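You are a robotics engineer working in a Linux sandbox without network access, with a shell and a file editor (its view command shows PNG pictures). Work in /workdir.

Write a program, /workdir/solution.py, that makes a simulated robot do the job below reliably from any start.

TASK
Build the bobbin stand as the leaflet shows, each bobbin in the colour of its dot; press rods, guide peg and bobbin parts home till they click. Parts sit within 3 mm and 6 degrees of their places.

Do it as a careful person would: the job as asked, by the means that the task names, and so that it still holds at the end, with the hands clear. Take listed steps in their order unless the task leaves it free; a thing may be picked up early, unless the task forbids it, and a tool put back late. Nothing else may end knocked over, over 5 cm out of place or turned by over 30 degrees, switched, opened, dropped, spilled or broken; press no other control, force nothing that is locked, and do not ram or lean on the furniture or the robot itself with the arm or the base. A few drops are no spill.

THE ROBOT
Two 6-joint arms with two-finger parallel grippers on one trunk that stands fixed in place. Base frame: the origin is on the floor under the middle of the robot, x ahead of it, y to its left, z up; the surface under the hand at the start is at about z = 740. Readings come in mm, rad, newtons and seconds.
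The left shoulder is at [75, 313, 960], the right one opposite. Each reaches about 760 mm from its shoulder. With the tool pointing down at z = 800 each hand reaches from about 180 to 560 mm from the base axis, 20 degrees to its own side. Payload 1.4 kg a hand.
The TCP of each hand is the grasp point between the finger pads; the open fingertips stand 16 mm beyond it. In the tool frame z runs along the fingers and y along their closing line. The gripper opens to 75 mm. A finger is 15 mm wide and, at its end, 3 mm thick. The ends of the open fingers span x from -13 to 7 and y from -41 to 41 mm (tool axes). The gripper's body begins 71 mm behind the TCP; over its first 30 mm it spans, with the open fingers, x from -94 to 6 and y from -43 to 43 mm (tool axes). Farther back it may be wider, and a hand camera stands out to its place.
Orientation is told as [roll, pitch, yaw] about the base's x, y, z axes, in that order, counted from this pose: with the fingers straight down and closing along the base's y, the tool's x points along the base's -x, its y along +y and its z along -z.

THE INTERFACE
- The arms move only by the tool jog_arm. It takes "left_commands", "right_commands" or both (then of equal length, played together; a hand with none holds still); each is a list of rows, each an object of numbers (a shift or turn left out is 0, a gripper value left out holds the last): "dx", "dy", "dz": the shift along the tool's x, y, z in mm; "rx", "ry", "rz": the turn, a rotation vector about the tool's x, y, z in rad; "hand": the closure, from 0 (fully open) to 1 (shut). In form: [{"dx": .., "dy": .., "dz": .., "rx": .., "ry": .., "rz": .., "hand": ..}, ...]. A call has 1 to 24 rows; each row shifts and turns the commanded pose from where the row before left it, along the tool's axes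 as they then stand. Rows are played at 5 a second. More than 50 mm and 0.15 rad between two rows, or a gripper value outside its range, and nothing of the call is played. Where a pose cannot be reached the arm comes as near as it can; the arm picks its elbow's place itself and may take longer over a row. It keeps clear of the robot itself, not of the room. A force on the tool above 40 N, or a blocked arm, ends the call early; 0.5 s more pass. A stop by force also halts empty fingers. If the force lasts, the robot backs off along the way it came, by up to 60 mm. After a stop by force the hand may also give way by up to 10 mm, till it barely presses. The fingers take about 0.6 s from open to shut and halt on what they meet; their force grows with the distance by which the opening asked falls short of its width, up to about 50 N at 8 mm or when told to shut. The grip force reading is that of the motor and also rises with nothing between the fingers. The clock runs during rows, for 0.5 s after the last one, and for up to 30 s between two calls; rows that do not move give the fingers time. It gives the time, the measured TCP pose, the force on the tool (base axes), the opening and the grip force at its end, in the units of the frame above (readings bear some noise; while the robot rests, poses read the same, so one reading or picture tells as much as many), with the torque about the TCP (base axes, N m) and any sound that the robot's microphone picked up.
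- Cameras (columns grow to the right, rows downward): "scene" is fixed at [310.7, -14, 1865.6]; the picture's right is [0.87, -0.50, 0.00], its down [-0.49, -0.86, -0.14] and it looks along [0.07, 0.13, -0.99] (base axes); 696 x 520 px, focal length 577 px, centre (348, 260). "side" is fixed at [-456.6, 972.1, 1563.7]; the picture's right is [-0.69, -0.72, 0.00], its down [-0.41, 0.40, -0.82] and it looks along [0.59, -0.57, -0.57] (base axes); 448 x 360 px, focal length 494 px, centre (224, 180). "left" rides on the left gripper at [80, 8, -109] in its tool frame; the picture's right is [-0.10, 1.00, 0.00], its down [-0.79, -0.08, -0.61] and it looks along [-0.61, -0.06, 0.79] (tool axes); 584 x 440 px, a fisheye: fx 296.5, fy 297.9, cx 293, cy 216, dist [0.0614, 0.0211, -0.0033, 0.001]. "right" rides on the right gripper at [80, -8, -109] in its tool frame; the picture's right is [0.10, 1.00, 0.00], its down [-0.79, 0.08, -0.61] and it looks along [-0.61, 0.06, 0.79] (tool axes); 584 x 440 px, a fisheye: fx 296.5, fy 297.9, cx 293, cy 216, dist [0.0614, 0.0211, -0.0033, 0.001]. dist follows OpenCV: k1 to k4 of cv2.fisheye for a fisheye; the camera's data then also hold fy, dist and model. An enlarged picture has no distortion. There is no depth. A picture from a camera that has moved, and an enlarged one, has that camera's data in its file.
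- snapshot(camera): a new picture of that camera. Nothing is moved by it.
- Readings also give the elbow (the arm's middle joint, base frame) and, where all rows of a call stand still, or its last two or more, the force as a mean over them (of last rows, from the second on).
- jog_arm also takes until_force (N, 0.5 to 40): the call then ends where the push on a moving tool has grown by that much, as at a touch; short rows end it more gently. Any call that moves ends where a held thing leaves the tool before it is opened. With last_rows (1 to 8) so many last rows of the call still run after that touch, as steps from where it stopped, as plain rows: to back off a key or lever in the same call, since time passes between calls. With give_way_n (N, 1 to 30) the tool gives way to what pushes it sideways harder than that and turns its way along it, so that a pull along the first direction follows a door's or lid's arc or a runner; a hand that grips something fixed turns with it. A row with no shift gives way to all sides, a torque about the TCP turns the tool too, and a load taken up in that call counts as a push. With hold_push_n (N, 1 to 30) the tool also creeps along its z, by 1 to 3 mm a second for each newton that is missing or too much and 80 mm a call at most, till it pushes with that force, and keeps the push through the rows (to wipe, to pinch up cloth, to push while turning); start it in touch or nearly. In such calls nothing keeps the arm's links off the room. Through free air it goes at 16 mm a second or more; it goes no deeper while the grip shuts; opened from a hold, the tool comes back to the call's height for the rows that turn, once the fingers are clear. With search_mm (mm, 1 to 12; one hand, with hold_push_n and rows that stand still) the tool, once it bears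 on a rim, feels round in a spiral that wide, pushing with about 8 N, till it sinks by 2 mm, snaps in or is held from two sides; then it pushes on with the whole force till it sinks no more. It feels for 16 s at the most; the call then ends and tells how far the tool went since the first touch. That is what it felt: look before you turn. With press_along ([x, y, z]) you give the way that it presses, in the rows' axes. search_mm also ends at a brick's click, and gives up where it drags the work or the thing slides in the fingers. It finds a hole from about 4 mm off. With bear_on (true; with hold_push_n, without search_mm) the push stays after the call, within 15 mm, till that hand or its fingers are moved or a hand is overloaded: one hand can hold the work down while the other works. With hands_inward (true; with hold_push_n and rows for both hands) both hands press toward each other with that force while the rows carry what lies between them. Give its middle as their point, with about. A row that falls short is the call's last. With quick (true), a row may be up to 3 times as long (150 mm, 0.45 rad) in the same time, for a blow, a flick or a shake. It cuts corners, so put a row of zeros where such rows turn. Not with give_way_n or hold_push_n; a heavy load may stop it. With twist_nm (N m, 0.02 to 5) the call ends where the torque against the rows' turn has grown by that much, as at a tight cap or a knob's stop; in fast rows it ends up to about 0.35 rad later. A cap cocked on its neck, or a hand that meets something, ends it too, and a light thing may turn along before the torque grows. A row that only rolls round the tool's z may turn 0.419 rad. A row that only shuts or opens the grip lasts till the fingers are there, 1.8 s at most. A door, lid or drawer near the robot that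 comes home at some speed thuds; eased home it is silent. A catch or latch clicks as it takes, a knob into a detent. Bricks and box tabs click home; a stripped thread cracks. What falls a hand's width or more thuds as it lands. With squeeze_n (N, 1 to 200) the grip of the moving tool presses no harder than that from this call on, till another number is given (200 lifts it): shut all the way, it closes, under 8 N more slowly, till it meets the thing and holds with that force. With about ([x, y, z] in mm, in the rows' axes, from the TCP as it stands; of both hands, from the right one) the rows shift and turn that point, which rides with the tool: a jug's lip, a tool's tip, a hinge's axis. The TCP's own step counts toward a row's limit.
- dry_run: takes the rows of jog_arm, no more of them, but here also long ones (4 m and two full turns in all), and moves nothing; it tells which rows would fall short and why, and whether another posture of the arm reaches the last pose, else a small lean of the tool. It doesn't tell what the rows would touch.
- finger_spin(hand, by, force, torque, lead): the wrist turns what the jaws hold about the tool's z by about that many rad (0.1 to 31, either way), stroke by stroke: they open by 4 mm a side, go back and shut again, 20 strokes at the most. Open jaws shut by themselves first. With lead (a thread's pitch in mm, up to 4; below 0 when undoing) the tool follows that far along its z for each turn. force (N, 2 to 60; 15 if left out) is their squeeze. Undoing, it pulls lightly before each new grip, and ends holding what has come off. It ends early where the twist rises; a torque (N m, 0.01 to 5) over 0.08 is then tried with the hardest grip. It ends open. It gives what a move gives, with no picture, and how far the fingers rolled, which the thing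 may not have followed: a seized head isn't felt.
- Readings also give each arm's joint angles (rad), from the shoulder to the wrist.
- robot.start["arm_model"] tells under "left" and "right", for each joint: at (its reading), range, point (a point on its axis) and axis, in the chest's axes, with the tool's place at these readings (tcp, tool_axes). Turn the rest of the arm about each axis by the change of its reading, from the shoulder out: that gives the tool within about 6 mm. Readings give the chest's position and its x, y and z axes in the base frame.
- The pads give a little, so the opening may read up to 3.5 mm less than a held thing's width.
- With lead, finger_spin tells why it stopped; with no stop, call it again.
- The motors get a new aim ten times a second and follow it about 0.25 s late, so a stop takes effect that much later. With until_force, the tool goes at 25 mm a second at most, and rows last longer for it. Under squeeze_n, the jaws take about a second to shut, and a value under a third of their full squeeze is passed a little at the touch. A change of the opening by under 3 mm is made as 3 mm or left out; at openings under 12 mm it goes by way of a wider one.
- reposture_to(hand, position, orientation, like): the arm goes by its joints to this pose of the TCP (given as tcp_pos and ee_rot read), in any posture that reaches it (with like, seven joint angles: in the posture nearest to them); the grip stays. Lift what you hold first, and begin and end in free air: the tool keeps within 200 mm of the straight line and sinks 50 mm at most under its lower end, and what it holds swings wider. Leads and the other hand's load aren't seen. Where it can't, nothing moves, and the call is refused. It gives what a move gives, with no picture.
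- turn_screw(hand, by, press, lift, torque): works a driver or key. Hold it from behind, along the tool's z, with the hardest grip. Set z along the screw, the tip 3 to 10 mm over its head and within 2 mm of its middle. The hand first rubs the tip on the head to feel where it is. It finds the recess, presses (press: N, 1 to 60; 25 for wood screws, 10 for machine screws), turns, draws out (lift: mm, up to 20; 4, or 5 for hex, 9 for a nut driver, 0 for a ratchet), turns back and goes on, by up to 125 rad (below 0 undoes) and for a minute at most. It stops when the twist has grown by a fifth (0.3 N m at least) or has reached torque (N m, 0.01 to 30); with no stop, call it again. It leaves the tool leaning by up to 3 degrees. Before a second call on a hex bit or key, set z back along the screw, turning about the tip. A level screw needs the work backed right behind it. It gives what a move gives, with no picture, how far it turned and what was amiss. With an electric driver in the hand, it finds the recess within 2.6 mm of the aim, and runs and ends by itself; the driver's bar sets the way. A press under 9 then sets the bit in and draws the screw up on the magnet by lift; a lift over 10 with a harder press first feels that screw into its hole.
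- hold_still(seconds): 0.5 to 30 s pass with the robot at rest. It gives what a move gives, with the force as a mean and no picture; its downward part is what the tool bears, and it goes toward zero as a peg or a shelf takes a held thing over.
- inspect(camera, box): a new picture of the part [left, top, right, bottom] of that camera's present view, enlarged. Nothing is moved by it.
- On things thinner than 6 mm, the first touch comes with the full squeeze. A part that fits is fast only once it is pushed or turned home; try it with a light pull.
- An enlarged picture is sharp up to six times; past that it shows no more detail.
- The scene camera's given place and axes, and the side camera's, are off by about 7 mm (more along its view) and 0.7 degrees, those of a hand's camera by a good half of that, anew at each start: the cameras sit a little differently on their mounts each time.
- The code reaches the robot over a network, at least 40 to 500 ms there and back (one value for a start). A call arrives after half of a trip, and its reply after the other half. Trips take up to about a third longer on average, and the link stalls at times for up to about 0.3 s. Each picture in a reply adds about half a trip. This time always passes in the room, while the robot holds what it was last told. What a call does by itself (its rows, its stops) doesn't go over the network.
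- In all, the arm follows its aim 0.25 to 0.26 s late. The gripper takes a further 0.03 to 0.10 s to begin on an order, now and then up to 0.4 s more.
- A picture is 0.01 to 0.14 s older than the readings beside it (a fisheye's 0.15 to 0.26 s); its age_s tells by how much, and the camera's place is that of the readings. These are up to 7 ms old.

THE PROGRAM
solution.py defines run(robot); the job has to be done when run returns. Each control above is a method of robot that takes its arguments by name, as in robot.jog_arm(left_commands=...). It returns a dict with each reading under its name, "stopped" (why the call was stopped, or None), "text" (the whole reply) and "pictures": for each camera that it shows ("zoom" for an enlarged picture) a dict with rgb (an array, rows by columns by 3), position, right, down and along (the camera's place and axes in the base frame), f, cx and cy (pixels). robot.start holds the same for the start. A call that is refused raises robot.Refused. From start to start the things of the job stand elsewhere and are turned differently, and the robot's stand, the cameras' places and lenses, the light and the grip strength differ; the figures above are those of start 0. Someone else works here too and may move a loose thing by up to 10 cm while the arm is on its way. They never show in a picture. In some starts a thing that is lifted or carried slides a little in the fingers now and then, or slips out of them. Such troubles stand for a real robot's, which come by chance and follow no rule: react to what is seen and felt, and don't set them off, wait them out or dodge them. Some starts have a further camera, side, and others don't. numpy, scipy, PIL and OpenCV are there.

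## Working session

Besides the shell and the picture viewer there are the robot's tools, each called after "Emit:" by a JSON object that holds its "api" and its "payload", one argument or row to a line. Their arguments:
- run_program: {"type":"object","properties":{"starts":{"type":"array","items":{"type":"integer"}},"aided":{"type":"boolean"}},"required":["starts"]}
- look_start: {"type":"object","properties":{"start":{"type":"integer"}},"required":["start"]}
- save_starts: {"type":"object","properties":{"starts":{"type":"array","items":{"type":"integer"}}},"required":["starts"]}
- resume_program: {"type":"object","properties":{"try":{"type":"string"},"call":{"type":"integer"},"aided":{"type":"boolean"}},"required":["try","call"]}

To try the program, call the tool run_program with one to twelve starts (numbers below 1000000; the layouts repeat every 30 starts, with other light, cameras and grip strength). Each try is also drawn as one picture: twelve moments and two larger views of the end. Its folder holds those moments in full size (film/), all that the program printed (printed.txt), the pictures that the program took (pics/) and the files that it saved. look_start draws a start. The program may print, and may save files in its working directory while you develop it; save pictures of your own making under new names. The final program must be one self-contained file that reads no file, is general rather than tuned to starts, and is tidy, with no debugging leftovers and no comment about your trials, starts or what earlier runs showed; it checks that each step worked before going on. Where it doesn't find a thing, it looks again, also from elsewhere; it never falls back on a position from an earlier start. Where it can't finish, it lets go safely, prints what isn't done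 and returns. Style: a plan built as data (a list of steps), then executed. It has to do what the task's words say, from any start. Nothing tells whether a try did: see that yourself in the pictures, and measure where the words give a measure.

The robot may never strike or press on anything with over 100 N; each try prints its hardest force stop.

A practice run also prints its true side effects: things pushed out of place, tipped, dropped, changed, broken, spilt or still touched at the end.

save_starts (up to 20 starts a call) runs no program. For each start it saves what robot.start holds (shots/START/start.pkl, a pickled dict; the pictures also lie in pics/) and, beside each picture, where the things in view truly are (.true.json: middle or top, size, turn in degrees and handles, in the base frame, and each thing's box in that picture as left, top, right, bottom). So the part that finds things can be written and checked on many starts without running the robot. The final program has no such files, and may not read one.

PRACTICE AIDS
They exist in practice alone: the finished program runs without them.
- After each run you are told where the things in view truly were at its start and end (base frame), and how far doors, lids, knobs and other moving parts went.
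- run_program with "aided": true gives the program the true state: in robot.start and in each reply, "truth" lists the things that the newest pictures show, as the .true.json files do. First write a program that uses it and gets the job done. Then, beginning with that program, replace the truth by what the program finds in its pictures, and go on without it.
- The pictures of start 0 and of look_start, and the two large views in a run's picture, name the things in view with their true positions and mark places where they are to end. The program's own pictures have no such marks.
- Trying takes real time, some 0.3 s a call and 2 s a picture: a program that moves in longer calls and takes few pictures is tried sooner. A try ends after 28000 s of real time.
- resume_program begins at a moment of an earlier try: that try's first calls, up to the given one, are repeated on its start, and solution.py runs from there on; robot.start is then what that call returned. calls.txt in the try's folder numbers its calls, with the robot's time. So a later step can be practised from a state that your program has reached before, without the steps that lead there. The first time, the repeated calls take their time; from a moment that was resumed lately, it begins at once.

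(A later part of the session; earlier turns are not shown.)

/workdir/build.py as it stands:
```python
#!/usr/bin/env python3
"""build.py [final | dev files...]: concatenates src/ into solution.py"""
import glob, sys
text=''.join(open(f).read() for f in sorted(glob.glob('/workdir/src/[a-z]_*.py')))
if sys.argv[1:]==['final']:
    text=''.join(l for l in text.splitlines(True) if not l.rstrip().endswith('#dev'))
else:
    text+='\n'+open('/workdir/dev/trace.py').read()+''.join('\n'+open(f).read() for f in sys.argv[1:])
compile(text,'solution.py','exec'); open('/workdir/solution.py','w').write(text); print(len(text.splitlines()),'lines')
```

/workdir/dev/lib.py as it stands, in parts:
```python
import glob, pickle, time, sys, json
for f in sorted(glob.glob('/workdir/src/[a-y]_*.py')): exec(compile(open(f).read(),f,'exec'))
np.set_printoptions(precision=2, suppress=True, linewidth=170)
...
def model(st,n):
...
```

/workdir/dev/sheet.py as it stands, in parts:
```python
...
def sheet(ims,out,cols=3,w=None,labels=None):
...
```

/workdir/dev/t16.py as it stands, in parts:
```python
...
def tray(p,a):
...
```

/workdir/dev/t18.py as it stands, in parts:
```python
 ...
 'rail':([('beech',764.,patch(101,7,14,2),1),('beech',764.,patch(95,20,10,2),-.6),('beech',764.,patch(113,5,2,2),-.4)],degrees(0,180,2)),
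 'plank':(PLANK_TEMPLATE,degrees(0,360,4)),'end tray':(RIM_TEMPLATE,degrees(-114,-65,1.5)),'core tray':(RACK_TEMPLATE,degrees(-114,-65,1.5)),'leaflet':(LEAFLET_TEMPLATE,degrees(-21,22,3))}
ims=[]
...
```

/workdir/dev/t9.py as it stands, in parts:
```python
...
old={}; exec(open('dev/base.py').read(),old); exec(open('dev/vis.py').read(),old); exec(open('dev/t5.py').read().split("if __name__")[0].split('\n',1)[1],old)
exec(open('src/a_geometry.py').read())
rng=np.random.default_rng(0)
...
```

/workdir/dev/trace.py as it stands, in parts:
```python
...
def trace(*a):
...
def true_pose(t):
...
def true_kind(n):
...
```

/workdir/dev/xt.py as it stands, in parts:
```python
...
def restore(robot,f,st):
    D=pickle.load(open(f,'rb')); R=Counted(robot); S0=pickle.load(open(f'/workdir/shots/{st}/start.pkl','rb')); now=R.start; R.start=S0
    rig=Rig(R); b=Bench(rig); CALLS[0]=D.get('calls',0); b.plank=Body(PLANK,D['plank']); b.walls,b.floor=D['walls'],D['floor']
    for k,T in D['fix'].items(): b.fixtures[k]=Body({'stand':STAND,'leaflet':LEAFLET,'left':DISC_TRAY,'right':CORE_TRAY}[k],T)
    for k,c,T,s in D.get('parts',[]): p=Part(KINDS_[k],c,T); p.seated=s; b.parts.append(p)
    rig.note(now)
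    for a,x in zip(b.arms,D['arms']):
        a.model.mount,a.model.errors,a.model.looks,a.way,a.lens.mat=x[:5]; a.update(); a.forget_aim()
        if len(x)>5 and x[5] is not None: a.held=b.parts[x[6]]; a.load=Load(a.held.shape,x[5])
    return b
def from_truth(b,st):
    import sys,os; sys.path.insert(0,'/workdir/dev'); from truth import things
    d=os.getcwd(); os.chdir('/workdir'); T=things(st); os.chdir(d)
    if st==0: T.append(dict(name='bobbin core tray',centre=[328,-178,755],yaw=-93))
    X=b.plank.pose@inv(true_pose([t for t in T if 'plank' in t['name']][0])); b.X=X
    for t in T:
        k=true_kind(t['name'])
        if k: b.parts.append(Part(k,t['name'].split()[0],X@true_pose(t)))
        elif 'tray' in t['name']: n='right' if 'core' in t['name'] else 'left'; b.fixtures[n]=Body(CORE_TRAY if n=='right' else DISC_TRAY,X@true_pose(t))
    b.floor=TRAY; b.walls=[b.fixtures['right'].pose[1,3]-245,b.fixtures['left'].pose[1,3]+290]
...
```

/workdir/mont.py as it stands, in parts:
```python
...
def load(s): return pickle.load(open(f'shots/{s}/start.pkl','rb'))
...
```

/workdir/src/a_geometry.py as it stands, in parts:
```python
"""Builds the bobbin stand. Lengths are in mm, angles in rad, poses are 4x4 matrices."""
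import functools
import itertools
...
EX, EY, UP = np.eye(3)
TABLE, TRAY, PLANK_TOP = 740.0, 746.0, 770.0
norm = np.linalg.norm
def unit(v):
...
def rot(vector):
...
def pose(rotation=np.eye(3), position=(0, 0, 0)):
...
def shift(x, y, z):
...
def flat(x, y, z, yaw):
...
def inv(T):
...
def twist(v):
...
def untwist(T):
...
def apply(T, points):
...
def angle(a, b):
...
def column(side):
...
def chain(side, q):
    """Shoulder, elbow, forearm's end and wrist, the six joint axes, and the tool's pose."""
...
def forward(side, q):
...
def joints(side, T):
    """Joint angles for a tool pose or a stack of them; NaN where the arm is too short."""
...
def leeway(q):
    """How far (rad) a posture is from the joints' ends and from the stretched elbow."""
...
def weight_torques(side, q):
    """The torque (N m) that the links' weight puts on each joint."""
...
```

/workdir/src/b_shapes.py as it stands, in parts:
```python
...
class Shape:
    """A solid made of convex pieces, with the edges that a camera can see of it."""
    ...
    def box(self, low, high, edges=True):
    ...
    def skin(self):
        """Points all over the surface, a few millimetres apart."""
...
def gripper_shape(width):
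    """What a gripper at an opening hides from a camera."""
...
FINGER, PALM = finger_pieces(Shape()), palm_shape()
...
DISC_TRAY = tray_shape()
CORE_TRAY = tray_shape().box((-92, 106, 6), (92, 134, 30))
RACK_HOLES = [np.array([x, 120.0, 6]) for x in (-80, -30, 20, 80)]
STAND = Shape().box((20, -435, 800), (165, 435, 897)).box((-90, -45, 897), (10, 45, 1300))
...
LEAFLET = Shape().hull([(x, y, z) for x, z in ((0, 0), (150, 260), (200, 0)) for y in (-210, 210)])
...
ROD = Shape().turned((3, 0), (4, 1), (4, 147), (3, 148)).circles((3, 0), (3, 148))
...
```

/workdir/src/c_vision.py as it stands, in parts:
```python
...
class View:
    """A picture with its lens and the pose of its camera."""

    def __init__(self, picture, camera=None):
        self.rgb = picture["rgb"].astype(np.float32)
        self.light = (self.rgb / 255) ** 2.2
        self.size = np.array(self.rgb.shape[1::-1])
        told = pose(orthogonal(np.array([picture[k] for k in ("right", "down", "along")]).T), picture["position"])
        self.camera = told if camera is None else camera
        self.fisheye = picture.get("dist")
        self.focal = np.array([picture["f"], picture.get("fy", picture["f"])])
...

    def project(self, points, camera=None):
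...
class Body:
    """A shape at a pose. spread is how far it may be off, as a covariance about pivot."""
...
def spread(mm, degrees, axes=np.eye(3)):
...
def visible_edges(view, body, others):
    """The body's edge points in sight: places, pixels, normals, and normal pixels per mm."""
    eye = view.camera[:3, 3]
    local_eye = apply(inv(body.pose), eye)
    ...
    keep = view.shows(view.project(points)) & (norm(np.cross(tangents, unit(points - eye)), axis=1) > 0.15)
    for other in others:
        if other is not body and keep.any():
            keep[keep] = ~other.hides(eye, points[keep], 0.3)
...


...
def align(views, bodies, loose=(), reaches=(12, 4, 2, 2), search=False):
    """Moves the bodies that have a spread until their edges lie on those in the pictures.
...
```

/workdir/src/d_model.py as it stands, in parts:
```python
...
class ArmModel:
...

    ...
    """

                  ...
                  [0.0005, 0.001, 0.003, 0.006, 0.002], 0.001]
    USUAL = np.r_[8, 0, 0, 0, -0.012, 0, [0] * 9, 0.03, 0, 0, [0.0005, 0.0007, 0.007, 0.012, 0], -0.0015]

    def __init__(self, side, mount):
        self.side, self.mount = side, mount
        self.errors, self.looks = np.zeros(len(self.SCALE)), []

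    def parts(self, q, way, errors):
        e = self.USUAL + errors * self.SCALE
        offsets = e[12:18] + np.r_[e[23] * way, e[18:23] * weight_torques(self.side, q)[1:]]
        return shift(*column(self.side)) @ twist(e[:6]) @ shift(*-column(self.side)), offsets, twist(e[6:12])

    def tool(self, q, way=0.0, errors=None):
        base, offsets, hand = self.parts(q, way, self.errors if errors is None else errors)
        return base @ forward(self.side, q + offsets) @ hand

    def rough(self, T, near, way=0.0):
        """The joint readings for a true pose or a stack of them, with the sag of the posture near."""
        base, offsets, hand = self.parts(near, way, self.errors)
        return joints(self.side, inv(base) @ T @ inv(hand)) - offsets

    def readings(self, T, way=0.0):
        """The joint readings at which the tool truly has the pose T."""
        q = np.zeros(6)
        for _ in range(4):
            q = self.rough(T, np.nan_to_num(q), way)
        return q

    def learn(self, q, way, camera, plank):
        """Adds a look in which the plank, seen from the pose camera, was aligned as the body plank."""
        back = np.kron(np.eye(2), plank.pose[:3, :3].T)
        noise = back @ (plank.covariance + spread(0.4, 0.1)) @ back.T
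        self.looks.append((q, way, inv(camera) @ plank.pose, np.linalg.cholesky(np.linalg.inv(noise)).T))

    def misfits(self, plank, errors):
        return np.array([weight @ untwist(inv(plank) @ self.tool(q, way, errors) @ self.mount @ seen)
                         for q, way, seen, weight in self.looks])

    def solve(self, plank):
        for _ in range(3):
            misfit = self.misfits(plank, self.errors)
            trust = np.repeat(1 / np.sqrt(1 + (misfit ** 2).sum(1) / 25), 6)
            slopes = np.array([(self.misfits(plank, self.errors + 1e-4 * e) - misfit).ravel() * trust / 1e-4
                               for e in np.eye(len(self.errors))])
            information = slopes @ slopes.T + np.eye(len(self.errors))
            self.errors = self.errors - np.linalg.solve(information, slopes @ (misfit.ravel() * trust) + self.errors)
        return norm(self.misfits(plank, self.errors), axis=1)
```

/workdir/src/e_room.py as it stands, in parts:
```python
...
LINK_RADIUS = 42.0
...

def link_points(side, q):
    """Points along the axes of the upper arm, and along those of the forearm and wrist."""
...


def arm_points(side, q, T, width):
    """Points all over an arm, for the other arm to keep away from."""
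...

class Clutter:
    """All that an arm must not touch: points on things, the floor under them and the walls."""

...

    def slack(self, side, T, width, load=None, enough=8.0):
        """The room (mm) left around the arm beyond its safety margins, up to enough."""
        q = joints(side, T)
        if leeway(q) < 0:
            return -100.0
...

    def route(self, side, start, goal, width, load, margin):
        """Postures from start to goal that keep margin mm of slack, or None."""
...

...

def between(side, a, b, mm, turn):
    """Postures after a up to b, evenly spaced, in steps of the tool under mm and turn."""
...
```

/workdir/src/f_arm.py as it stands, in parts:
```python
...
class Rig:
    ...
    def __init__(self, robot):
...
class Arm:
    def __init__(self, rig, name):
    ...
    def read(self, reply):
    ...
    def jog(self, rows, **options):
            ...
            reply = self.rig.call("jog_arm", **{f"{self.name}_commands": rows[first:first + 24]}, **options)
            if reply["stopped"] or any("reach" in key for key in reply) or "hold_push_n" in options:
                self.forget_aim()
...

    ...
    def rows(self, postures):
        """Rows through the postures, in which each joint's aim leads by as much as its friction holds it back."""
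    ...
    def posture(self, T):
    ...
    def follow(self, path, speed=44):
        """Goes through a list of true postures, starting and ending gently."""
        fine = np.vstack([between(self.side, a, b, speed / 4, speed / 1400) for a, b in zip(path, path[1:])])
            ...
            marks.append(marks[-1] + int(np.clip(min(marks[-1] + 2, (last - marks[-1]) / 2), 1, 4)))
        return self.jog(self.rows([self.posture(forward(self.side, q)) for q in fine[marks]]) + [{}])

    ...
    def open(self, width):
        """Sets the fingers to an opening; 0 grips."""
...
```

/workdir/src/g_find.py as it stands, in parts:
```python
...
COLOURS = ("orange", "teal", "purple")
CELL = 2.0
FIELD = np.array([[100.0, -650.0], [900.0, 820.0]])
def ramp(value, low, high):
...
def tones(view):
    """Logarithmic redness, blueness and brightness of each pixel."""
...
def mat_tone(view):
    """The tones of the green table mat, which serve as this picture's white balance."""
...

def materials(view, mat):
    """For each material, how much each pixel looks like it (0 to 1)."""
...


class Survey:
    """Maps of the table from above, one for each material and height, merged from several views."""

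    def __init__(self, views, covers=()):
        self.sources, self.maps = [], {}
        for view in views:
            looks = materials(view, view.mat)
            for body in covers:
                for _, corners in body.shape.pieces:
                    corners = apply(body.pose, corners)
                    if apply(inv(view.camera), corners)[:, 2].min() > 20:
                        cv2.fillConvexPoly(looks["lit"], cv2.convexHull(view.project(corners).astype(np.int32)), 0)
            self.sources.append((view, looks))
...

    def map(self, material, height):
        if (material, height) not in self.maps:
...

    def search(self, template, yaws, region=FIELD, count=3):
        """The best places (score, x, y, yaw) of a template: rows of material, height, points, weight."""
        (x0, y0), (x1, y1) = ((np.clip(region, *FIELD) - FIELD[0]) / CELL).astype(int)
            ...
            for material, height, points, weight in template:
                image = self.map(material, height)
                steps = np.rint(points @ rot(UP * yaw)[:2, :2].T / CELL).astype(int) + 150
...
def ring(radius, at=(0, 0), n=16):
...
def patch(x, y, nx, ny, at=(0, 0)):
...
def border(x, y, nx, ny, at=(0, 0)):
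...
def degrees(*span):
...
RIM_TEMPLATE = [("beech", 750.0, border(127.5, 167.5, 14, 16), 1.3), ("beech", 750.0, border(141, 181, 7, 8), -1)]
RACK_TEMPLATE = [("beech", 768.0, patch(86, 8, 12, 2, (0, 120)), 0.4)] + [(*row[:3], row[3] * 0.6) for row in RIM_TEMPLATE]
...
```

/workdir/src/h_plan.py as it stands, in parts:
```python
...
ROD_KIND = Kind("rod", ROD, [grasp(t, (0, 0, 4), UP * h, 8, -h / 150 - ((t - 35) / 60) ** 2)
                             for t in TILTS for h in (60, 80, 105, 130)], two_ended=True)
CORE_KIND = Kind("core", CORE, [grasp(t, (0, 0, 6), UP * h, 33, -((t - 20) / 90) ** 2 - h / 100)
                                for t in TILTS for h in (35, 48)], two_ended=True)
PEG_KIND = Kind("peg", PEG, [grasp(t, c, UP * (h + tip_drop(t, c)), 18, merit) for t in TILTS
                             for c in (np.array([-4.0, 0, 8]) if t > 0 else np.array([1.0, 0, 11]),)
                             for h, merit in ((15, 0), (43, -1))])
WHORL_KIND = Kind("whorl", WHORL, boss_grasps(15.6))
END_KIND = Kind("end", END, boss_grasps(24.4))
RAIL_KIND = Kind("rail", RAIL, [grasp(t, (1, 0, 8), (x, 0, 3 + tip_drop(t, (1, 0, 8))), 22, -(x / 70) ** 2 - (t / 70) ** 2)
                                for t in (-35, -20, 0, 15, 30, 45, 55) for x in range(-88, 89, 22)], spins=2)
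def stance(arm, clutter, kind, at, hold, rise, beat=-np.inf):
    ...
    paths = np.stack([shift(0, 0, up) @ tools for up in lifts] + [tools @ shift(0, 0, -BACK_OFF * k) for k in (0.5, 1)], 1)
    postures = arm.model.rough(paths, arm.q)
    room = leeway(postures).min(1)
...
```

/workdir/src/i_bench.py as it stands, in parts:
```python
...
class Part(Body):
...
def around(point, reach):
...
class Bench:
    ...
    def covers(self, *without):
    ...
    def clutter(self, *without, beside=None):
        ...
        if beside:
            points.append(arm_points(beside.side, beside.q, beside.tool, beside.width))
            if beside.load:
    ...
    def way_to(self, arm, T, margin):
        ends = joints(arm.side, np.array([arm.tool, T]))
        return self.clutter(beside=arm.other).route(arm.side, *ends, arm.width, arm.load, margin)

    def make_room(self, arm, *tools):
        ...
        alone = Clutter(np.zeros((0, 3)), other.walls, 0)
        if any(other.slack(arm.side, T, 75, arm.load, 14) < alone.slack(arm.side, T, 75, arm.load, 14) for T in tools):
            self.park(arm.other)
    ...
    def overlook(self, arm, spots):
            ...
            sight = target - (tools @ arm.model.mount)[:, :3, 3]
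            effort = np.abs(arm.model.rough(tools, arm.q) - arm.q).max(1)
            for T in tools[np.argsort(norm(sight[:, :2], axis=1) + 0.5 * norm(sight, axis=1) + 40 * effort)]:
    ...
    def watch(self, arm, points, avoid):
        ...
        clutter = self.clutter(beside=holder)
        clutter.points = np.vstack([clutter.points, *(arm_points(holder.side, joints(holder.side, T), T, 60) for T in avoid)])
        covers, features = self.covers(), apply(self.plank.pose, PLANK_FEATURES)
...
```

```bash
cd /workdir && python3 - <<'E'
p='src/d_model.py'; s=open(p).read()
old=s[s.index("    def __init__(self, side, mount)"):s.index("    def learn(")]
new='''    def __init__(self, side, mount):
        self.side, self.mount, self.looks = side, mount, []
        self.adopt(np.zeros(len(self.SCALE)))

    def adopt(self, errors):
        self.errors, self.values = errors, self.USUAL + errors * self.SCALE
        self.base = shift(*column(self.side)) @ twist(self.values[:6]) @ shift(*-column(self.side))
        self.hand, self.usual = twist(self.values[6:12]), self.offsets(self.TYPICAL)

    def offsets(self, q, way=0.0):
        return self.values[12:18] + np.r_[self.values[23] * way, self.values[18:23] * weight_torques(self.side, q)[1:]]

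    def tool(self, q, way=0.0):
        return self.base @ forward(self.side, q + self.offsets(q, way)) @ self.hand

    def links(self, q):
        """Points along the axis of the upper arm, and along those of the forearm and wrist."""
        shoulder, elbow, fore, wrist = apply(self.base, chain(self.side, q + self.usual)[0])
        return np.linspace(shoulder, elbow, 9), np.r_[np.linspace(elbow, fore, 9), np.linspace(fore, wrist, 3)]

    def rough(self, T):
        """The joint readings for a true pose or a stack of them, with the usual sag."""
        return joints(self.side, inv(self.base) @ T @ inv(self.hand)) - self.usual

    def readings(self, T, way=0.0):
        """The joint readings at which the tool truly has the pose T."""
        q = self.rough(T)
        true = q + self.usual
        for _ in range(3):
            q = true - self.offsets(q, way)
        return q

'''
s=s.replace(old,new).replace("-0.0015]\n","-0.0015]\n    TYPICAL = np.array([0, 0.5, 1.7, 0.5, 1.57, 0])\n")
old=s[s.index("    def misfits("):]
new='''    def misfits(self, plank, errors):
        self.adopt(errors)
        return np.array([weight @ untwist(inv(plank) @ self.tool(q, way) @ self.mount @ seen)
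                         for q, way, seen, weight in self.looks])

    def solve(self, plank):
        errors = self.errors
        for _ in range(3):
            misfit = self.misfits(plank, errors)
            trust = np.repeat(1 / np.sqrt(1 + (misfit ** 2).sum(1) / 25), 6)
            slopes = np.array([(self.misfits(plank, errors + 1e-4 * e) - misfit).ravel() * trust / 1e-4
                               for e in np.eye(len(errors))])
            information = slopes @ slopes.T + np.eye(len(errors))
            errors = errors - np.linalg.solve(information, slopes @ (misfit.ravel() * trust) + errors)
        return norm(self.misfits(plank, errors), axis=1)
'''
s=s.replace(old,new); open(p,'w').write(s)

p='src/e_room.py'; s=open(p).read()
old=s[s.index("def link_points("):s.index("class Clutter")]
new='''def arm_points(model, T, width):
    """Points all over an arm, for the other arm to keep away from."""
    ball = LINK_RADIUS * unit([v for v in itertools.product((-1, 0, 1), repeat=3) if any(v)])
    finger = FINGER.skin[::3] + (0, width / 2, 0)
    hand = apply(T, np.r_[PALM.skin[::6], finger, finger * (1, -1, 1)])
    links = np.vstack(model.links(np.nan_to_num(model.rough(T))))
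    return np.r_[hand, (links[:, None] + ball).reshape(-1, 3)]


'''
s=s.replace(old,new)
s=s.replace("def slack(self, side, T,","def slack(self, model, T,").replace("q = joints(side, T)\n        if leeway(q) < 0:","q = model.rough(T)\n        if leeway(q) < -0.1:").replace("link_points(side, q)","model.links(q)")
old=s[s.index("    def route("):s.index("def between(")]
new='''    def route(self, model, start, goal, width, load, margin):
        """Postures from start to goal that keep margin mm of slack, or None."""
        ends = [model.tool(q) for q in (start, goal)]
        spare = [self.slack(model, T, width, load, margin) for T in ends]

        def clear(a, b):
            path = between(model.side, a, b, 12, 0.06)
            for i in sorted(range(len(path)), key=lambda i: i % 5):
                T = model.tool(path[i])
                need = min(s - 1 + 0.1 * norm(T[:3, 3] - end[:3, 3]) for s, end in zip(spare, ends))
                if self.slack(model, T, width, load, margin) < min(need, margin):
                    return False
            return True

        if clear(start, goal):
            return [start, goal]
        rng = np.random.default_rng(0)
        for scatter in np.linspace(0, 1, 80):
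            stops = []
            for T in ends:
                away = rng.uniform(40, 200) * UP - rng.uniform(0, 100) * T[:3, 2] + scatter * rng.normal(0, 60, 3)
                stops.append(model.rough(shift(*away) @ T) + scatter * rng.normal(0, 0.15, 6))
            for via in ([stops[0]], [stops[1]], stops):
                path = [start, *via, goal]
                if leeway(np.array(via)).min() > 0.05 and all(clear(a, b) for a, b in zip(path, path[1:])):
                    return path
        return None


'''
s=s.replace(old,new); open(p,'w').write(s)

p='src/f_arm.py'; s=open(p).read()
s=s.replace('"""Goes through a list of true postures, starting','"""Goes through a list of postures, starting').replace("self.rows([self.posture(forward(self.side, q)) for q in fine[marks]])","self.rows(fine[marks])")
s=s.replace(''' or "hold_push_n" in options''','')
open(p,'w').write(s)

import re
for p in ('src/h_plan.py','src/i_bench.py'):
    s=open(p).read()
    s=s.replace("slack(arm.side,","slack(arm.model,").replace("rough(paths, arm.q)","rough(paths)").replace("rough(tools, arm.q)","rough(tools)")
    s=s.replace("arm_points(beside.side, beside.q, beside.tool, beside.width)","arm_points(beside.model, beside.tool, beside.width)").replace("arm_points(holder.side, joints(holder.side, T), T, 60)","arm_points(holder.model, T, 60)")
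    s=s.replace('''        ends = joints(arm.side, np.array([arm.tool, T]))
        return self.clutter(beside=arm.other).route(arm.side, *ends, arm.width, arm.load, margin)''','''        return self.clutter(beside=arm.other).route(arm.model, arm.q, arm.posture(T), arm.width, arm.load, margin)''')
    open(p,'w').write(s)
E
sed -i 's/a.model.mount,a.model.errors,a.model.looks,a.way,a.lens.mat=x\[:5\]; a.update()/a.model.mount,e_,a.model.looks,a.way,a.lens.mat=x[:5]; a.model.adopt(e_); a.update()/' dev/xt.py
cat >> dev/lib.py <<'E'
def unpack(d):
    v=View(dict(rgb=d['rgb'],right=EX,down=EY,along=UP,position=(0,0,0),f=1,cx=0,cy=0),d['camera']); v.fisheye,v.focal,v.centre,v.mat=d['fisheye'],d['focal'],d['centre'],d['mat']
    v.hands=[Body(gripper_shape(75),T) for T in d['hands']]; return v
E
cat > dev/t28.py <<'E'
exec(open('dev/lib.py').read())
ims=[]
for s in sys.argv[1:]:
    V,T=pickle.load(open(glob.glob(f'runs/*_start{s}/survey.pkl')[-1],'rb'))
    ims+=[d['rgb'][...,::-1] for d in V['left']+V['right']]
sheet(ims,'pics/a.png',6,330)
E
python3 dev/t28.py 3 8 12; cat dev/sheet.py
```

```text
import sys, cv2, numpy as np, glob
def sheet(ims,out,cols=3,w=None,labels=None):
    w=w or 1500//cols
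    T=[]
    for i,im in enumerate(ims):
        h=int(im.shape[0]*w/im.shape[1]); t=cv2.resize(im,(w,h),interpolation=cv2.INTER_AREA if w<im.shape[1] else cv2.INTER_CUBIC)
        if labels: cv2.putText(t,str(labels[i]),(4,16),0,0.5,(0,255,255),1,cv2.LINE_AA)
        T.append(t)
    rows=[]
    for i in range(0,len(T),cols):
        r=T[i:i+cols]; H=max(t.shape[0] for t in r)
        r=[np.pad(t,((0,H-t.shape[0]),(0,0),(0,0))) for t in r]+[np.zeros((H,w,3),np.uint8)]*(cols-len(r))
        rows.append(np.hstack(r))
    cv2.imwrite(out,np.vstack(rows))
if __name__=='__main__':
    fs=sys.argv[3:]
    sheet([cv2.imread(f) for f in fs],sys.argv[1],int(sys.argv[2]),labels=[f.split('/')[-1][:-4] for f in fs])
```

View /workdir/pics/a.png

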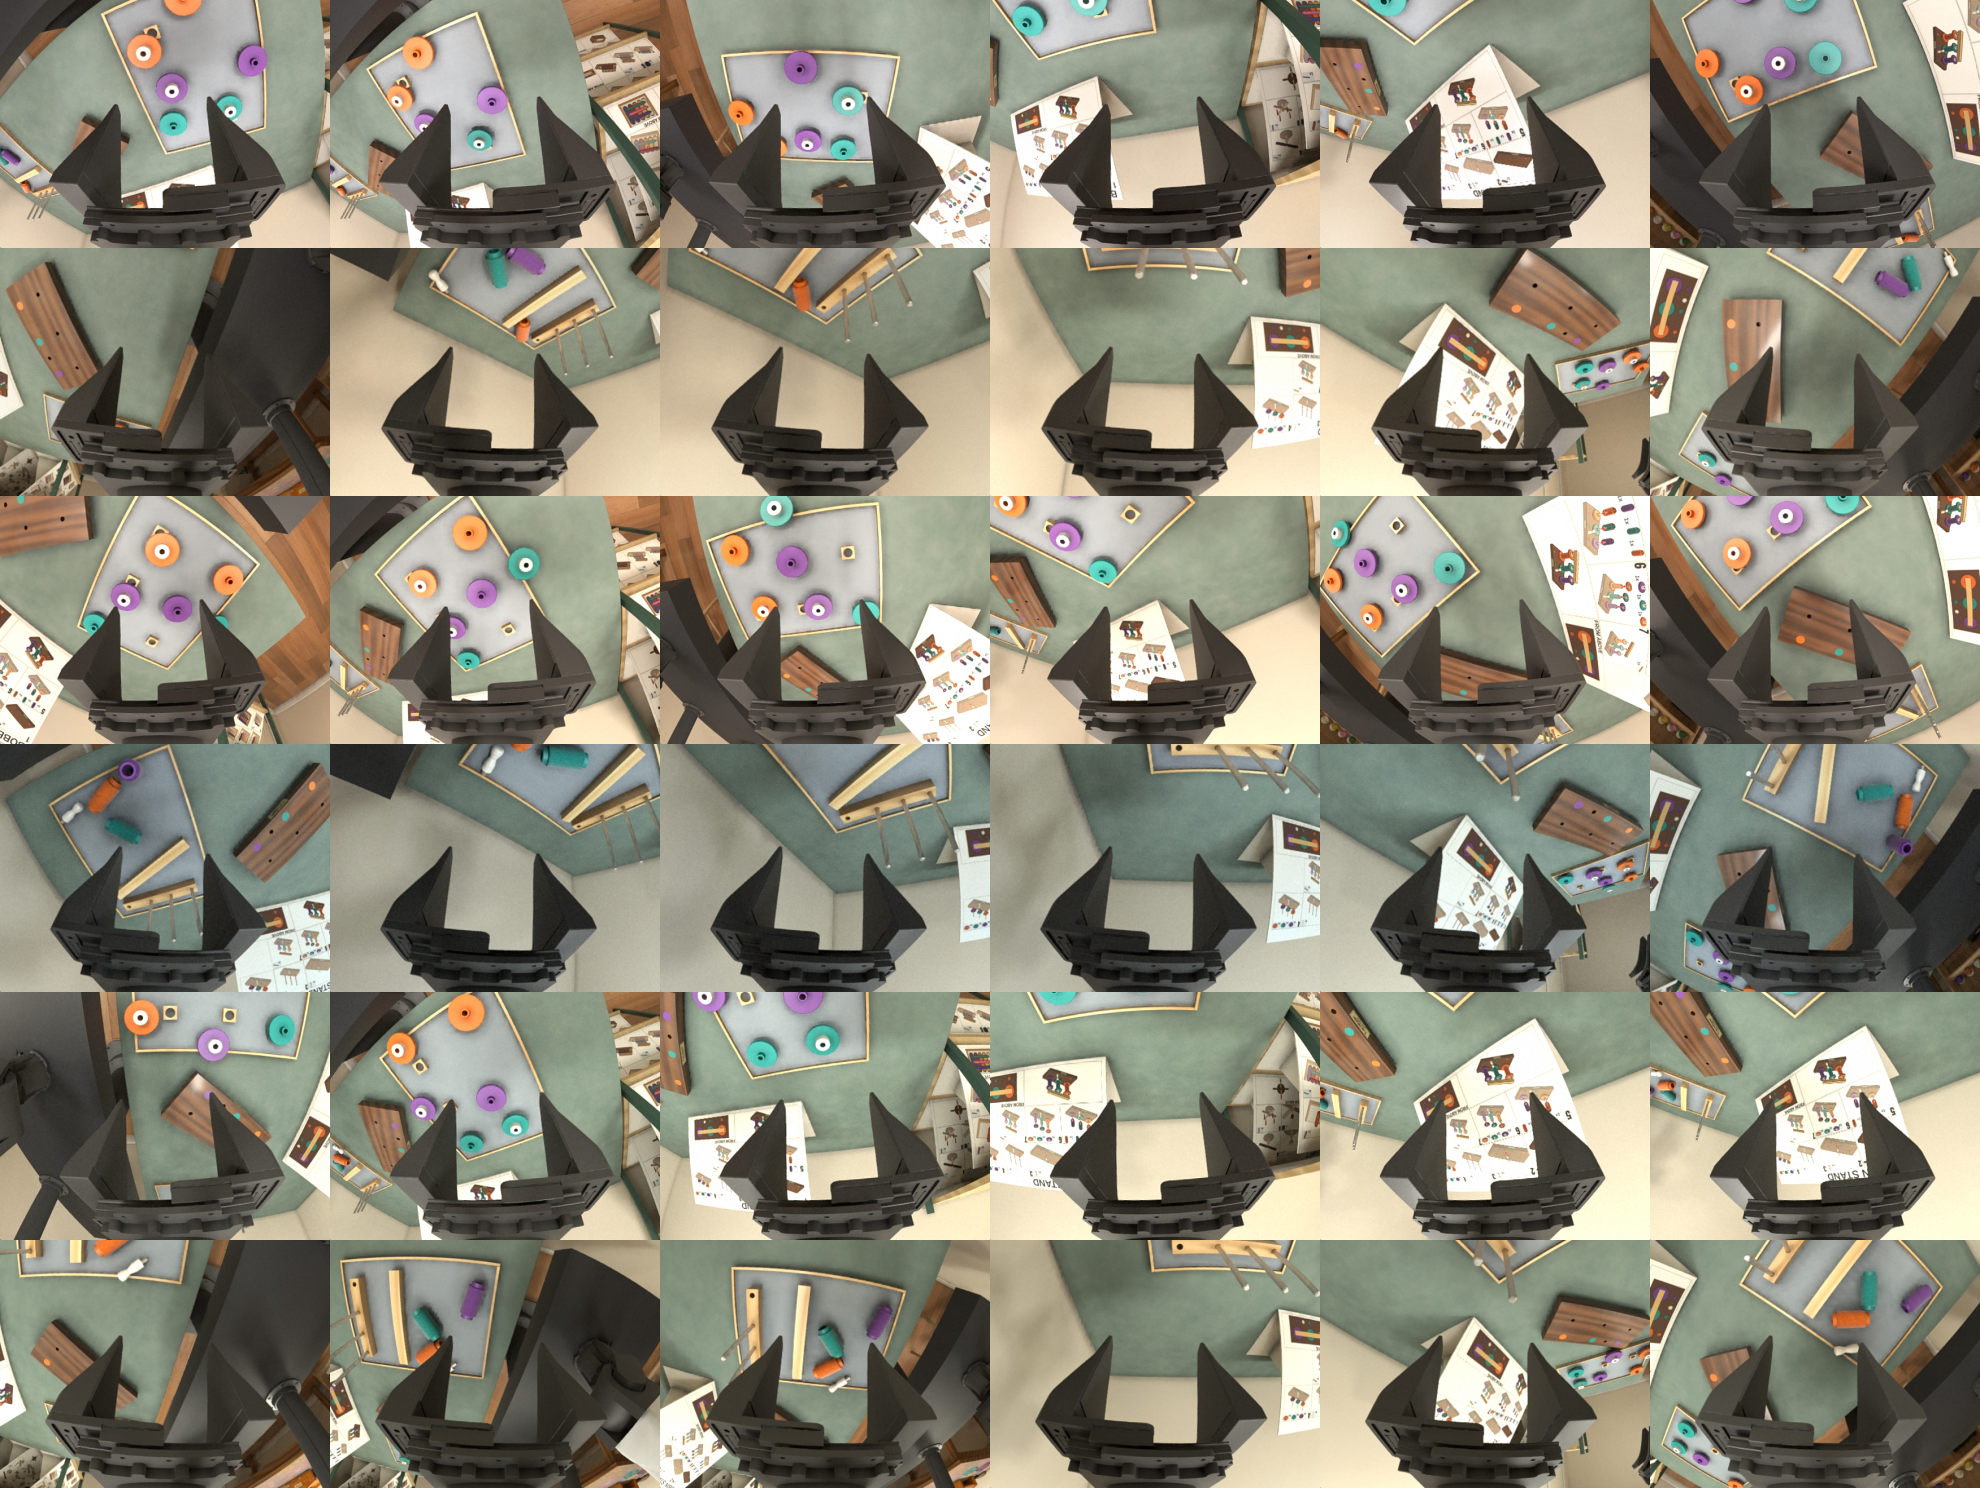

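```bash
cd /workdir && python3 - <<'E'
p='src/c_vision.py'; s=open(p).read()
s=s.replace('''    """A picture with its lens and the pose of its camera."""

    def __init__(self, picture, camera=None):
''','''    """A picture with its lens, the pose of its camera, and the hands that may hide things in it."""

    def __init__(self, picture, camera=None, hands=()):
        self.hands = hands
''').replace("    for other in others:\n        if other is not body","    for other in (*view.hands, *others):\n        if other is not body")
open(p,'w').write(s)
p='src/g_find.py'; s=open(p).read()
old=s[s.index("class Survey"):s.index("    def map(")]
new='''class Survey:
    """Maps of the table from above, one for each material and height, merged from several views."""

    def __init__(self, views, covers=()):
        self.views, self.sources, self.maps = views, [], {}
        for view in views:
            looks = materials(view, mat_tone(view))
            looks["lit"] *= unhidden(view, (*view.hands, *covers))
            self.sources.append((view, looks))
        self.grid = np.stack(np.meshgrid(*(np.arange(*span, CELL) for span in FIELD.T), indexing="ij"), -1)

'''
s=s.replace(old,'''def unhidden(view, bodies):
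    """A mask of the pixels that none of the bodies covers."""
    mask = np.ones(view.rgb.shape[:2], np.float32)
    for body in bodies:
        for _, corners in body.shape.pieces:
            corners = apply(body.pose, corners)
            if apply(inv(view.camera), corners)[:, 2].min() > 10:
                cv2.fillConvexPoly(mask, cv2.convexHull(view.project(corners).astype(np.int32)), 0)
    return mask


'''+new)
open(p,'w').write(s)
E
cat > dev/t29.py <<'E'
exec(open('dev/lib.py').read())
ims=[]
for s in sys.argv[1:]:
    V,T=pickle.load(open(glob.glob(f'runs/*_start{s}/survey.pkl')[-1],'rb'))
    vs=[unpack(d) for d in V['left']+V['right']]; print(s,np.array([mat_tone(v)-v.mat for v in vs]).T)
    sv=Survey(vs)
    ims.append(np.hstack([(255*np.dstack([sv.map(m,h) for m in ms]))[150:-150,150:-150][:330,30:-60][::-1,::-1].astype(np.uint8) for ms,h in ((('purple','teal','orange'),762.),(('white','beech','walnut'),756.))]))
sheet(ims,'pics/a.png',1,1290)
E
python3 dev/t29.py 3 8 12 2
```

```text
3 [[-0.    0.    0.   -0.   -0.   -0.    0.    0.    0.   -0.    0.    0.  ]
 [ 0.01  0.01  0.01  0.01  0.01  0.    0.01  0.01  0.01  0.01  0.01  0.  ]
 [ 0.03  0.04  0.02  0.    0.02 -0.14  0.15  0.16  0.12  0.19  0.2   0.19]]
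8 [[-0.01 -0.   -0.   -0.    0.   -0.   -0.    0.09  0.   -0.   -0.   -0.  ]
 [ 0.   -0.    0.   -0.    0.    0.    0.   -0.08 -0.   -0.    0.   -0.  ]
 [-0.09 -0.05 -0.   -0.06 -0.1  -0.06 -0.01 -0.05 -0.05 -0.01  0.02 -0.04]]
12 [[-0.   -0.   -0.01 -0.   -0.   -0.   -0.    0.    0.01 -0.   -0.    0.  ]
 [ 0.   -0.   -0.   -0.01 -0.   -0.    0.    0.    0.    0.    0.01  0.  ]
 [-0.08 -0.07 -0.01 -0.03  0.02  0.    0.13  0.06  0.04  0.08  0.09  0.12]]
2 [[ 0.    0.    0.   -0.   -0.    0.    0.01  0.02  0.01  0.    0.    0.  ]
 [-0.   -0.    0.   -0.   -0.   -0.    0.   -0.01  0.    0.    0.    0.  ]
 [-0.06  0.05  0.01  0.04  0.02 -0.03  0.14  0.17  0.14  0.09  0.18  0.17]]
```

View /workdir/pics/a.png

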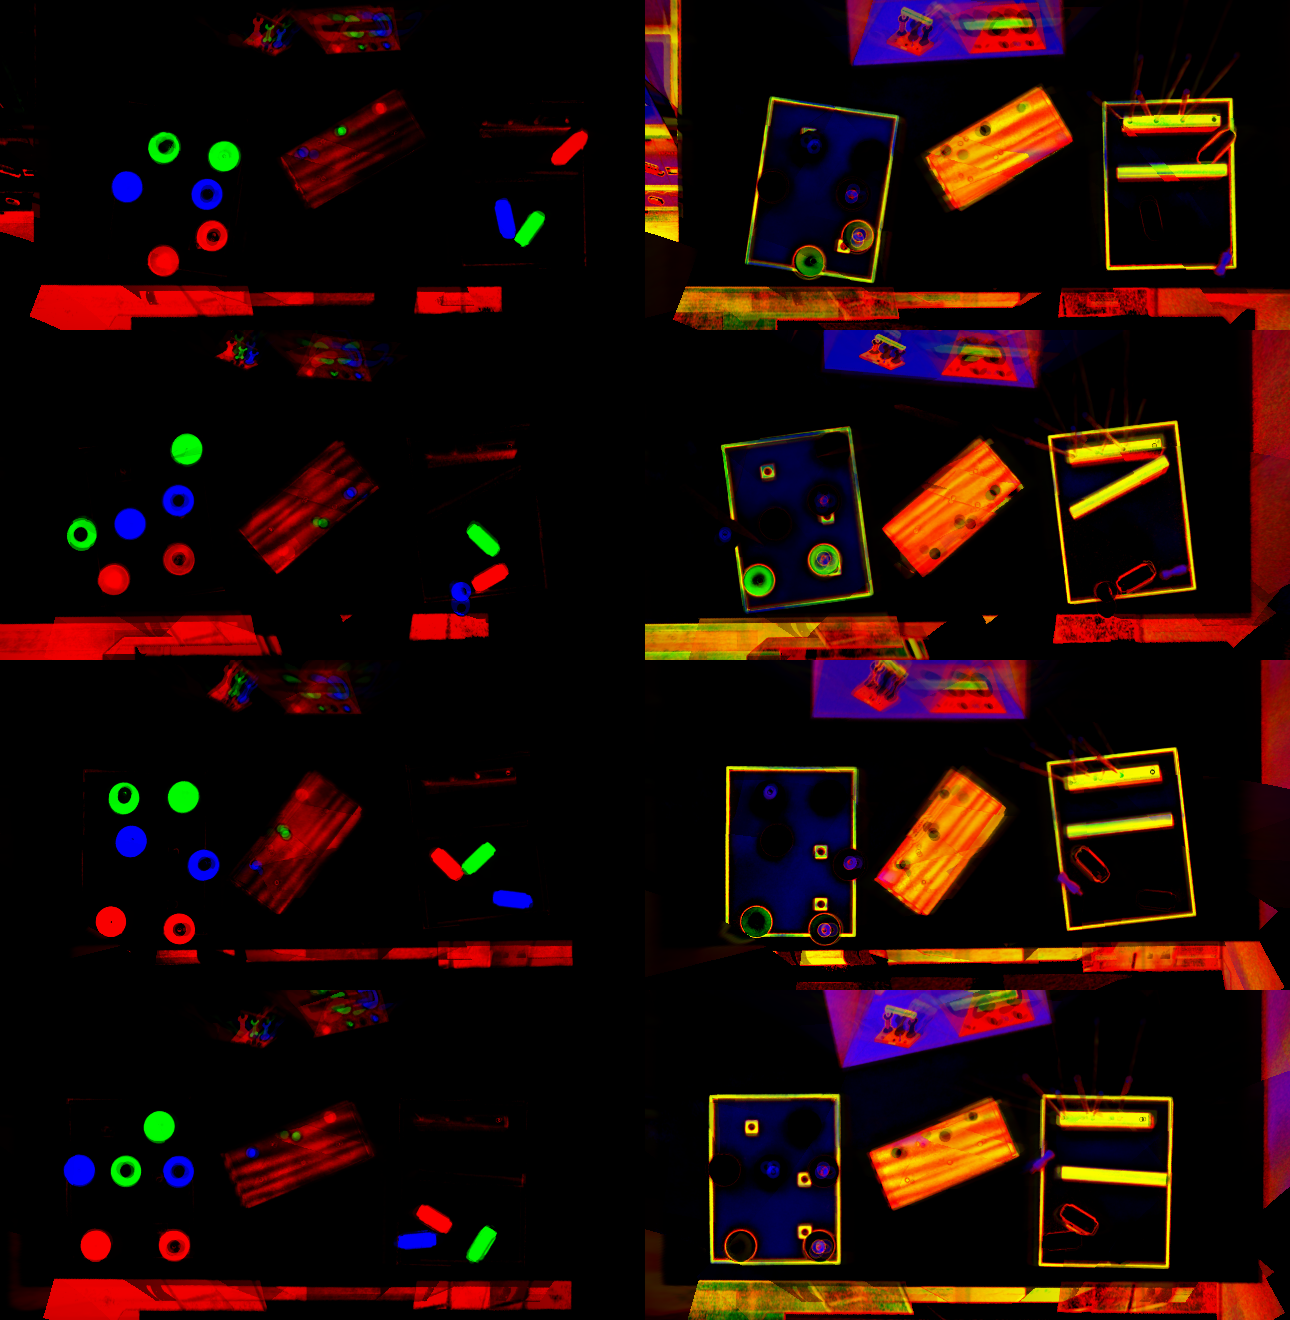

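```bash
cd /workdir && python3 - <<'E'
p='src/g_find.py'; s=open(p).read()
s=s.replace("materials(view, mat_tone(view))","materials(view)")
old=s[s.index("def materials("):s.index("def unhidden")]
new='''def materials(view):
    """For each material, how much each pixel looks like it (0 to 1)."""
    red, blue, bright = np.float32(tones(view) - view.mat).transpose(2, 0, 1)
    on_mat = (np.hypot(red, blue) < 0.03) & (np.abs(bright) < 0.5)
    bright = bright - np.median(np.r_[bright[on_mat], np.zeros(3000, np.float32)])
    grey = ramp(np.hypot(red - 0.09, blue - 0.05), 0.24, 0.14)
    wide, narrow = (cv2.getStructuringElement(cv2.MORPH_ELLIPSE, (n, n)) for n in (29, 13))
    streak = cv2.morphologyEx(bright, cv2.MORPH_CLOSE, narrow) - cv2.morphologyEx(bright, cv2.MORPH_OPEN, narrow)
    return {"orange": ramp(red, 0.28, 0.42) * ramp(blue, -0.05, -0.18),
            "teal": ramp(red, -0.15, -0.35),
            "purple": ramp(blue, 0.18, 0.35) * ramp(red, 0.1, 0.25),
            "beech": ramp(red - blue, 0.12, 0.3) * ramp(blue, -0.02, -0.12) * ramp(red, 0.55, 0.4) * ramp(bright, -0.3, 0.1),
            "walnut": ramp(red, 0.08, 0.2) * ramp(np.abs(blue + 0.05), 0.3, 0.2),
            "white": grey * ramp(bright, 0.1, 0.6),
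            "ivory": grey * ramp(bright, 0.0, 0.3) * ramp(cv2.morphologyEx(bright, cv2.MORPH_TOPHAT, wide), 0.08, 0.25),
            "steel": grey * np.maximum(ramp(streak, 0.08, 0.25), ramp(red, 0.1, 0.16)),
            "lit": ramp(bright, -0.75, -0.55)}


'''
s=s.replace(old,new)
s=s.replace('''    def search(self, template, yaws, region=FIELD, count=3):
        """The best places (score, x, y, yaw) of a template: rows of material, height, points, weight."""''','''    def search(self, template, yaws, region=FIELD, count=3, own=None):
        """The best places (score, x, y, yaw) of a template: rows of material (None: own), height, points, weight."""''').replace("image = self.map(material, height)","image = self.map(material or own, height)")
s+='''

def fit(views, body, covers):
    """Aligns a body with the three views that show it best."""
    counts = [len(visible_edges(view, body, covers)[0]) for view in views]
    best = [copy.copy(views[i]) for i in np.argsort(counts)[::-1][:3]]
    align(best[:1], [body, *covers], reaches=(12, 5), search=True)
    align(best, [body, *covers], [([view], spread(1.0, 0.25)) for view in best[1:]], reaches=(7, 3, 2))
    return body.match
'''
open(p,'w').write(s)
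p='src/a_geometry.py'; s=open(p).read(); s=s.replace("import functools","import copy\nimport functools"); open(p,'w').write(s)
open('src/hh_lies.py','w').write('''

# ------------------------------------------------------ how loose parts rest

Lie = namedtuple("Lie", "pose yaws template")
ON_SIDE = pose(rot(EY * np.pi / 2))
HUB, DISC_FACE, AROUND_DISC = ring(8.5, n=8), ring(24), ring(37)
LIES = {
    WHORL_KIND: [Lie(np.eye(4), [0], [(None, 762, DISC_FACE, 1), (None, 762, AROUND_DISC, -0.8), ("white", 774, HUB, -0.7)])],
    END_KIND: [Lie(np.eye(4), [0], [(None, 762, DISC_FACE, 0.6), (None, 762, AROUND_DISC, -0.8), ("white", 774, HUB, 0.5)])],
    CORE_KIND: [Lie(shift(-35, 0, 16.5) @ ON_SIDE, degrees(0, 180, 7.5),
                    [(None, 762, np.r_[patch(22, 11, 5, 3), patch(31, 6, 2, 2)], 1), (None, 762, border(41, 23, 6, 3), -1)]),
                Lie(np.eye(4), [0], [(None, 805, ring(12.5), 1), (None, 805, ring(26), -1)])],
    PEG_KIND: [Lie(shift(-30, 0, 9) @ ON_SIDE, degrees(0, 360, 10),
                   [("ivory", 756, np.r_[patch(4, 5, 2, 2, (-11, 0)), patch(3, 5, 2, 2, (23, 0)), patch(6, 2, 3, 2, (6, 0))], 1),
                    ("ivory", 756, border(31, 15, 7, 2, (5, 0)), -1)])],
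    RAIL_KIND: [Lie(np.eye(4), degrees(0, 180, 2), [("beech", 762, patch(101, 7, 14, 2), 1), ("beech", 762, patch(95, 20, 10, 2), -0.6),
                                                    ("beech", 762, patch(113, 5, 2, 2), -0.4)])],
    ROD_KIND: [Lie(shift(-74, 0, 4) @ ON_SIDE, degrees(0, 180, 2), [("steel", 748, patch(70, 1.5, 14, 2), 1),
                                                                    ("steel", 748, border(84, 12, 10, 1), -1)]),
               Lie(np.eye(4), [0], [("steel", height, ring(1.5, n=4), 0.2) for height in (762, 790, 820, 850, 880)]
                   + [("steel", 820, ring(14, n=8), -1)])]}
''')
E
cat > dev/t30.py <<'E'
exec(open('dev/lib.py').read()); exec(open('dev/trace.py').read())
from truth import things
for s in map(int,sys.argv[1:]):
    d=glob.glob(f'runs/*_start{s}/survey.pkl')[-1]; V,T=pickle.load(open(d,'rb')); D=pickle.load(open(d.replace('survey','cal'),'rb')); T=list(T.values())
    X=D['plank']@inv(true_pose([t for t in T if 'plank' in t['name']][0])); t0=time.time(); out=[]
    for side,kinds in (('left',[(k,c) for k in (WHORL_KIND,END_KIND) for c in COLOURS]),('right',[(CORE_KIND,c) for c in COLOURS]+[(PEG_KIND,None),(RAIL_KIND,None)])):
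        vs=[unpack(d) for d in V[side]]; cov=[Body(LEAFLET,D['fix']['leaflet']),Body(STAND,np.eye(4))]; sv=Survey(vs,cov)
        sh,tp,reg=(DISC_TRAY,RIM_TEMPLATE,[[280,260],[560,560]]) if side=='left' else (CORE_TRAY,RACK_TEMPLATE,[[260,-480],[560,-110]])
        sc,x,y,a=sv.search(tp,degrees(-120,-59,1.5),np.array(reg),1)[0]; tray=Body(sh,flat(x,y,TABLE,a),spread((4,4,.5),(.1,.1,1.5))); m=fit(vs,tray,cov)
        tr=[t for t in T if ('end tray' if side=='left' else 'core tray') in t['name']]
        out.append(f"tray {sc:.2f} {m:.2f} {norm(tray.pose[:2,3]-apply(X,tr[0]['centre'])[:2]):.0f}" if tr else f'tray {sc:.2f} {m:.2f}'); tray.spread=None
        if side=='right':
            for h in RACK_HOLES:
                r=Body(ROD,tray.pose@shift(*h),spread((2,2,.5),1.5)); m=fit(vs,r,cov+[tray]); out.append(f"{m:.2f}/{min(norm(apply(r.pose,UP*74)-apply(X,t['centre'])) for t in T if 'rod' in t['name']):.0f}")
            sv=Survey(vs,cov+[Body(Shape().box((-92, 106, 6), (92, 134, 30)),tray.pose)])
        reg=around(tray.pose[:3,3],290); line=[]
        for k,c in kinds:
            H=[]
            for lie in LIES[k]:
                for sc,x,y,a in sv.search(lie.template,lie.yaws,reg,3,c):
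                    if sc<.2: continue
                    for fl in ((0,np.pi) if k is PEG_KIND else (0,)):
                        p=Part(k,c,flat(x,y,TRAY,a+fl)@lie.pose); p.spread=spread((4,4,3),(4,4,6)); m=fit(vs,p,cov+[tray]); H.append((sc+m,sc,m,p))
            H.sort(key=lambda h:-h[0]); tr=[t for t in T if true_kind(t['name']) is k and (c is None or c in t['name'])][0]; P=X@true_pose(tr); p=H[0][3]
            ax=0 if k is RAIL_KIND else 2; an=np.degrees(angle(p.pose[:3,ax],P[:3,ax])); an=min(an,180-an) if k in (CORE_KIND,RAIL_KIND) else an
            far=[h for h in H if norm(h[3].middle-p.middle)>25 or k is PEG_KIND and h[3].pose[:3,2]@p.pose[:3,2]<0]
            out.append(f"{k.name[0]} {H[0][1]:.2f}+{H[0][2]:.2f}"+(f"/{far[0][1]:.2f}+{far[0][2]:.2f}" if far else '')+f" {norm(p.middle-apply(X,tr['centre'])):.0f},{an:.0f}°")
    print(s,round(time.time()-t0),' | '.join(out))
E
sed -i "s/\[a-y\]_\*.py/[a-y]*_*.py/" dev/lib.py; sed -i "s/\[a-z\]_\*.py/[a-z]*_*.py/" build.py; python3 dev/t30.py 1 2 3 6 8 10 12
```

```text
1 9 tray 1.13 0.90 3 | w 0.98+0.75/0.63+0.68 3,0° | w 0.99+0.84/0.56+0.67 3,0° | w 0.99+0.80/0.62+0.71 4,0° | e 1.05+0.86/0.59+0.64 6,1° | e 1.04+0.87/0.48+0.85 4,5° | e 1.06+0.85/0.59+0.68 1,3° | tray 1.00 0.83 5 | 0.81/6 | 0.72/6 | 0.86/7 | 0.11/64 | c 0.95+0.55/0.51+0.24 4,0° | c 0.99+0.64/0.47+0.27 4,0° | c 0.99+0.60/0.53+0.15 3,2° | p 0.92+0.72/0.92+0.48 3,178° | r 0.97+0.94/0.68+0.81 4,1°
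2 9 tray 1.13 0.94 4 | w 0.99+0.80/0.56+0.63 4,1° | w 0.99+0.80/0.63+0.72 3,1° | w 0.99+0.77/0.60+0.68 5,1° | e 1.06+0.81/0.59+0.65 4,3° | e 1.07+0.87/0.49+0.81 4,0° | e 1.08+0.81/0.59+0.67 2,2° | tray 0.94 0.77 8 | 0.73/7 | 0.84/6 | 0.78/6 | 0.18/64 | c 0.98+0.77/0.47+0.25 6,0° | c 0.95+0.71/0.37+0.27 7,1° | c 0.96+0.67/0.53+0.35 6,1° | p 0.82+0.50/0.82+0.38 6,26° | r 0.95+0.84/0.77+0.94 6,1°
3 9 tray 0.86 0.95 4 | w 0.86+0.79/0.65+0.72 3,1° | w 0.99+0.85/0.62+0.73 3,1° | w 0.99+0.85/0.63+0.74 4,0° | e 0.94+0.87/0.51+0.64 4,4° | e 0.89+0.89/0.59+0.71 4,4° | e 0.99+0.92/0.59+0.73 4,0° | tray 0.99 0.85 3 | 0.89/2 | 0.80/2 | 0.77/2 | 0.19/62 | c 0.84+0.73/0.64+0.40 6,1° | c 0.97+0.69/0.48+0.25 4,0° | c 0.95+0.79/0.46+0.20 3,1° | p 0.95+0.75/0.95+0.62 5,91° | r 0.89+0.92/0.67+0.71 2,0°Traceback (most recent call last):
  File "/workdir/dev/t30.py", line 24, in <module>
    H.sort(key=lambda h:-h[0]); tr=[t for t in T if true_kind(t['name']) is k and (c is None or c in t['name'])][0]; P=X@true_pose(tr); p=H[0][3]
                                                    ~~~~~~~~~^^^^^^^^^^^
  File "<string>", line 23, in true_kind
StopIteration
```

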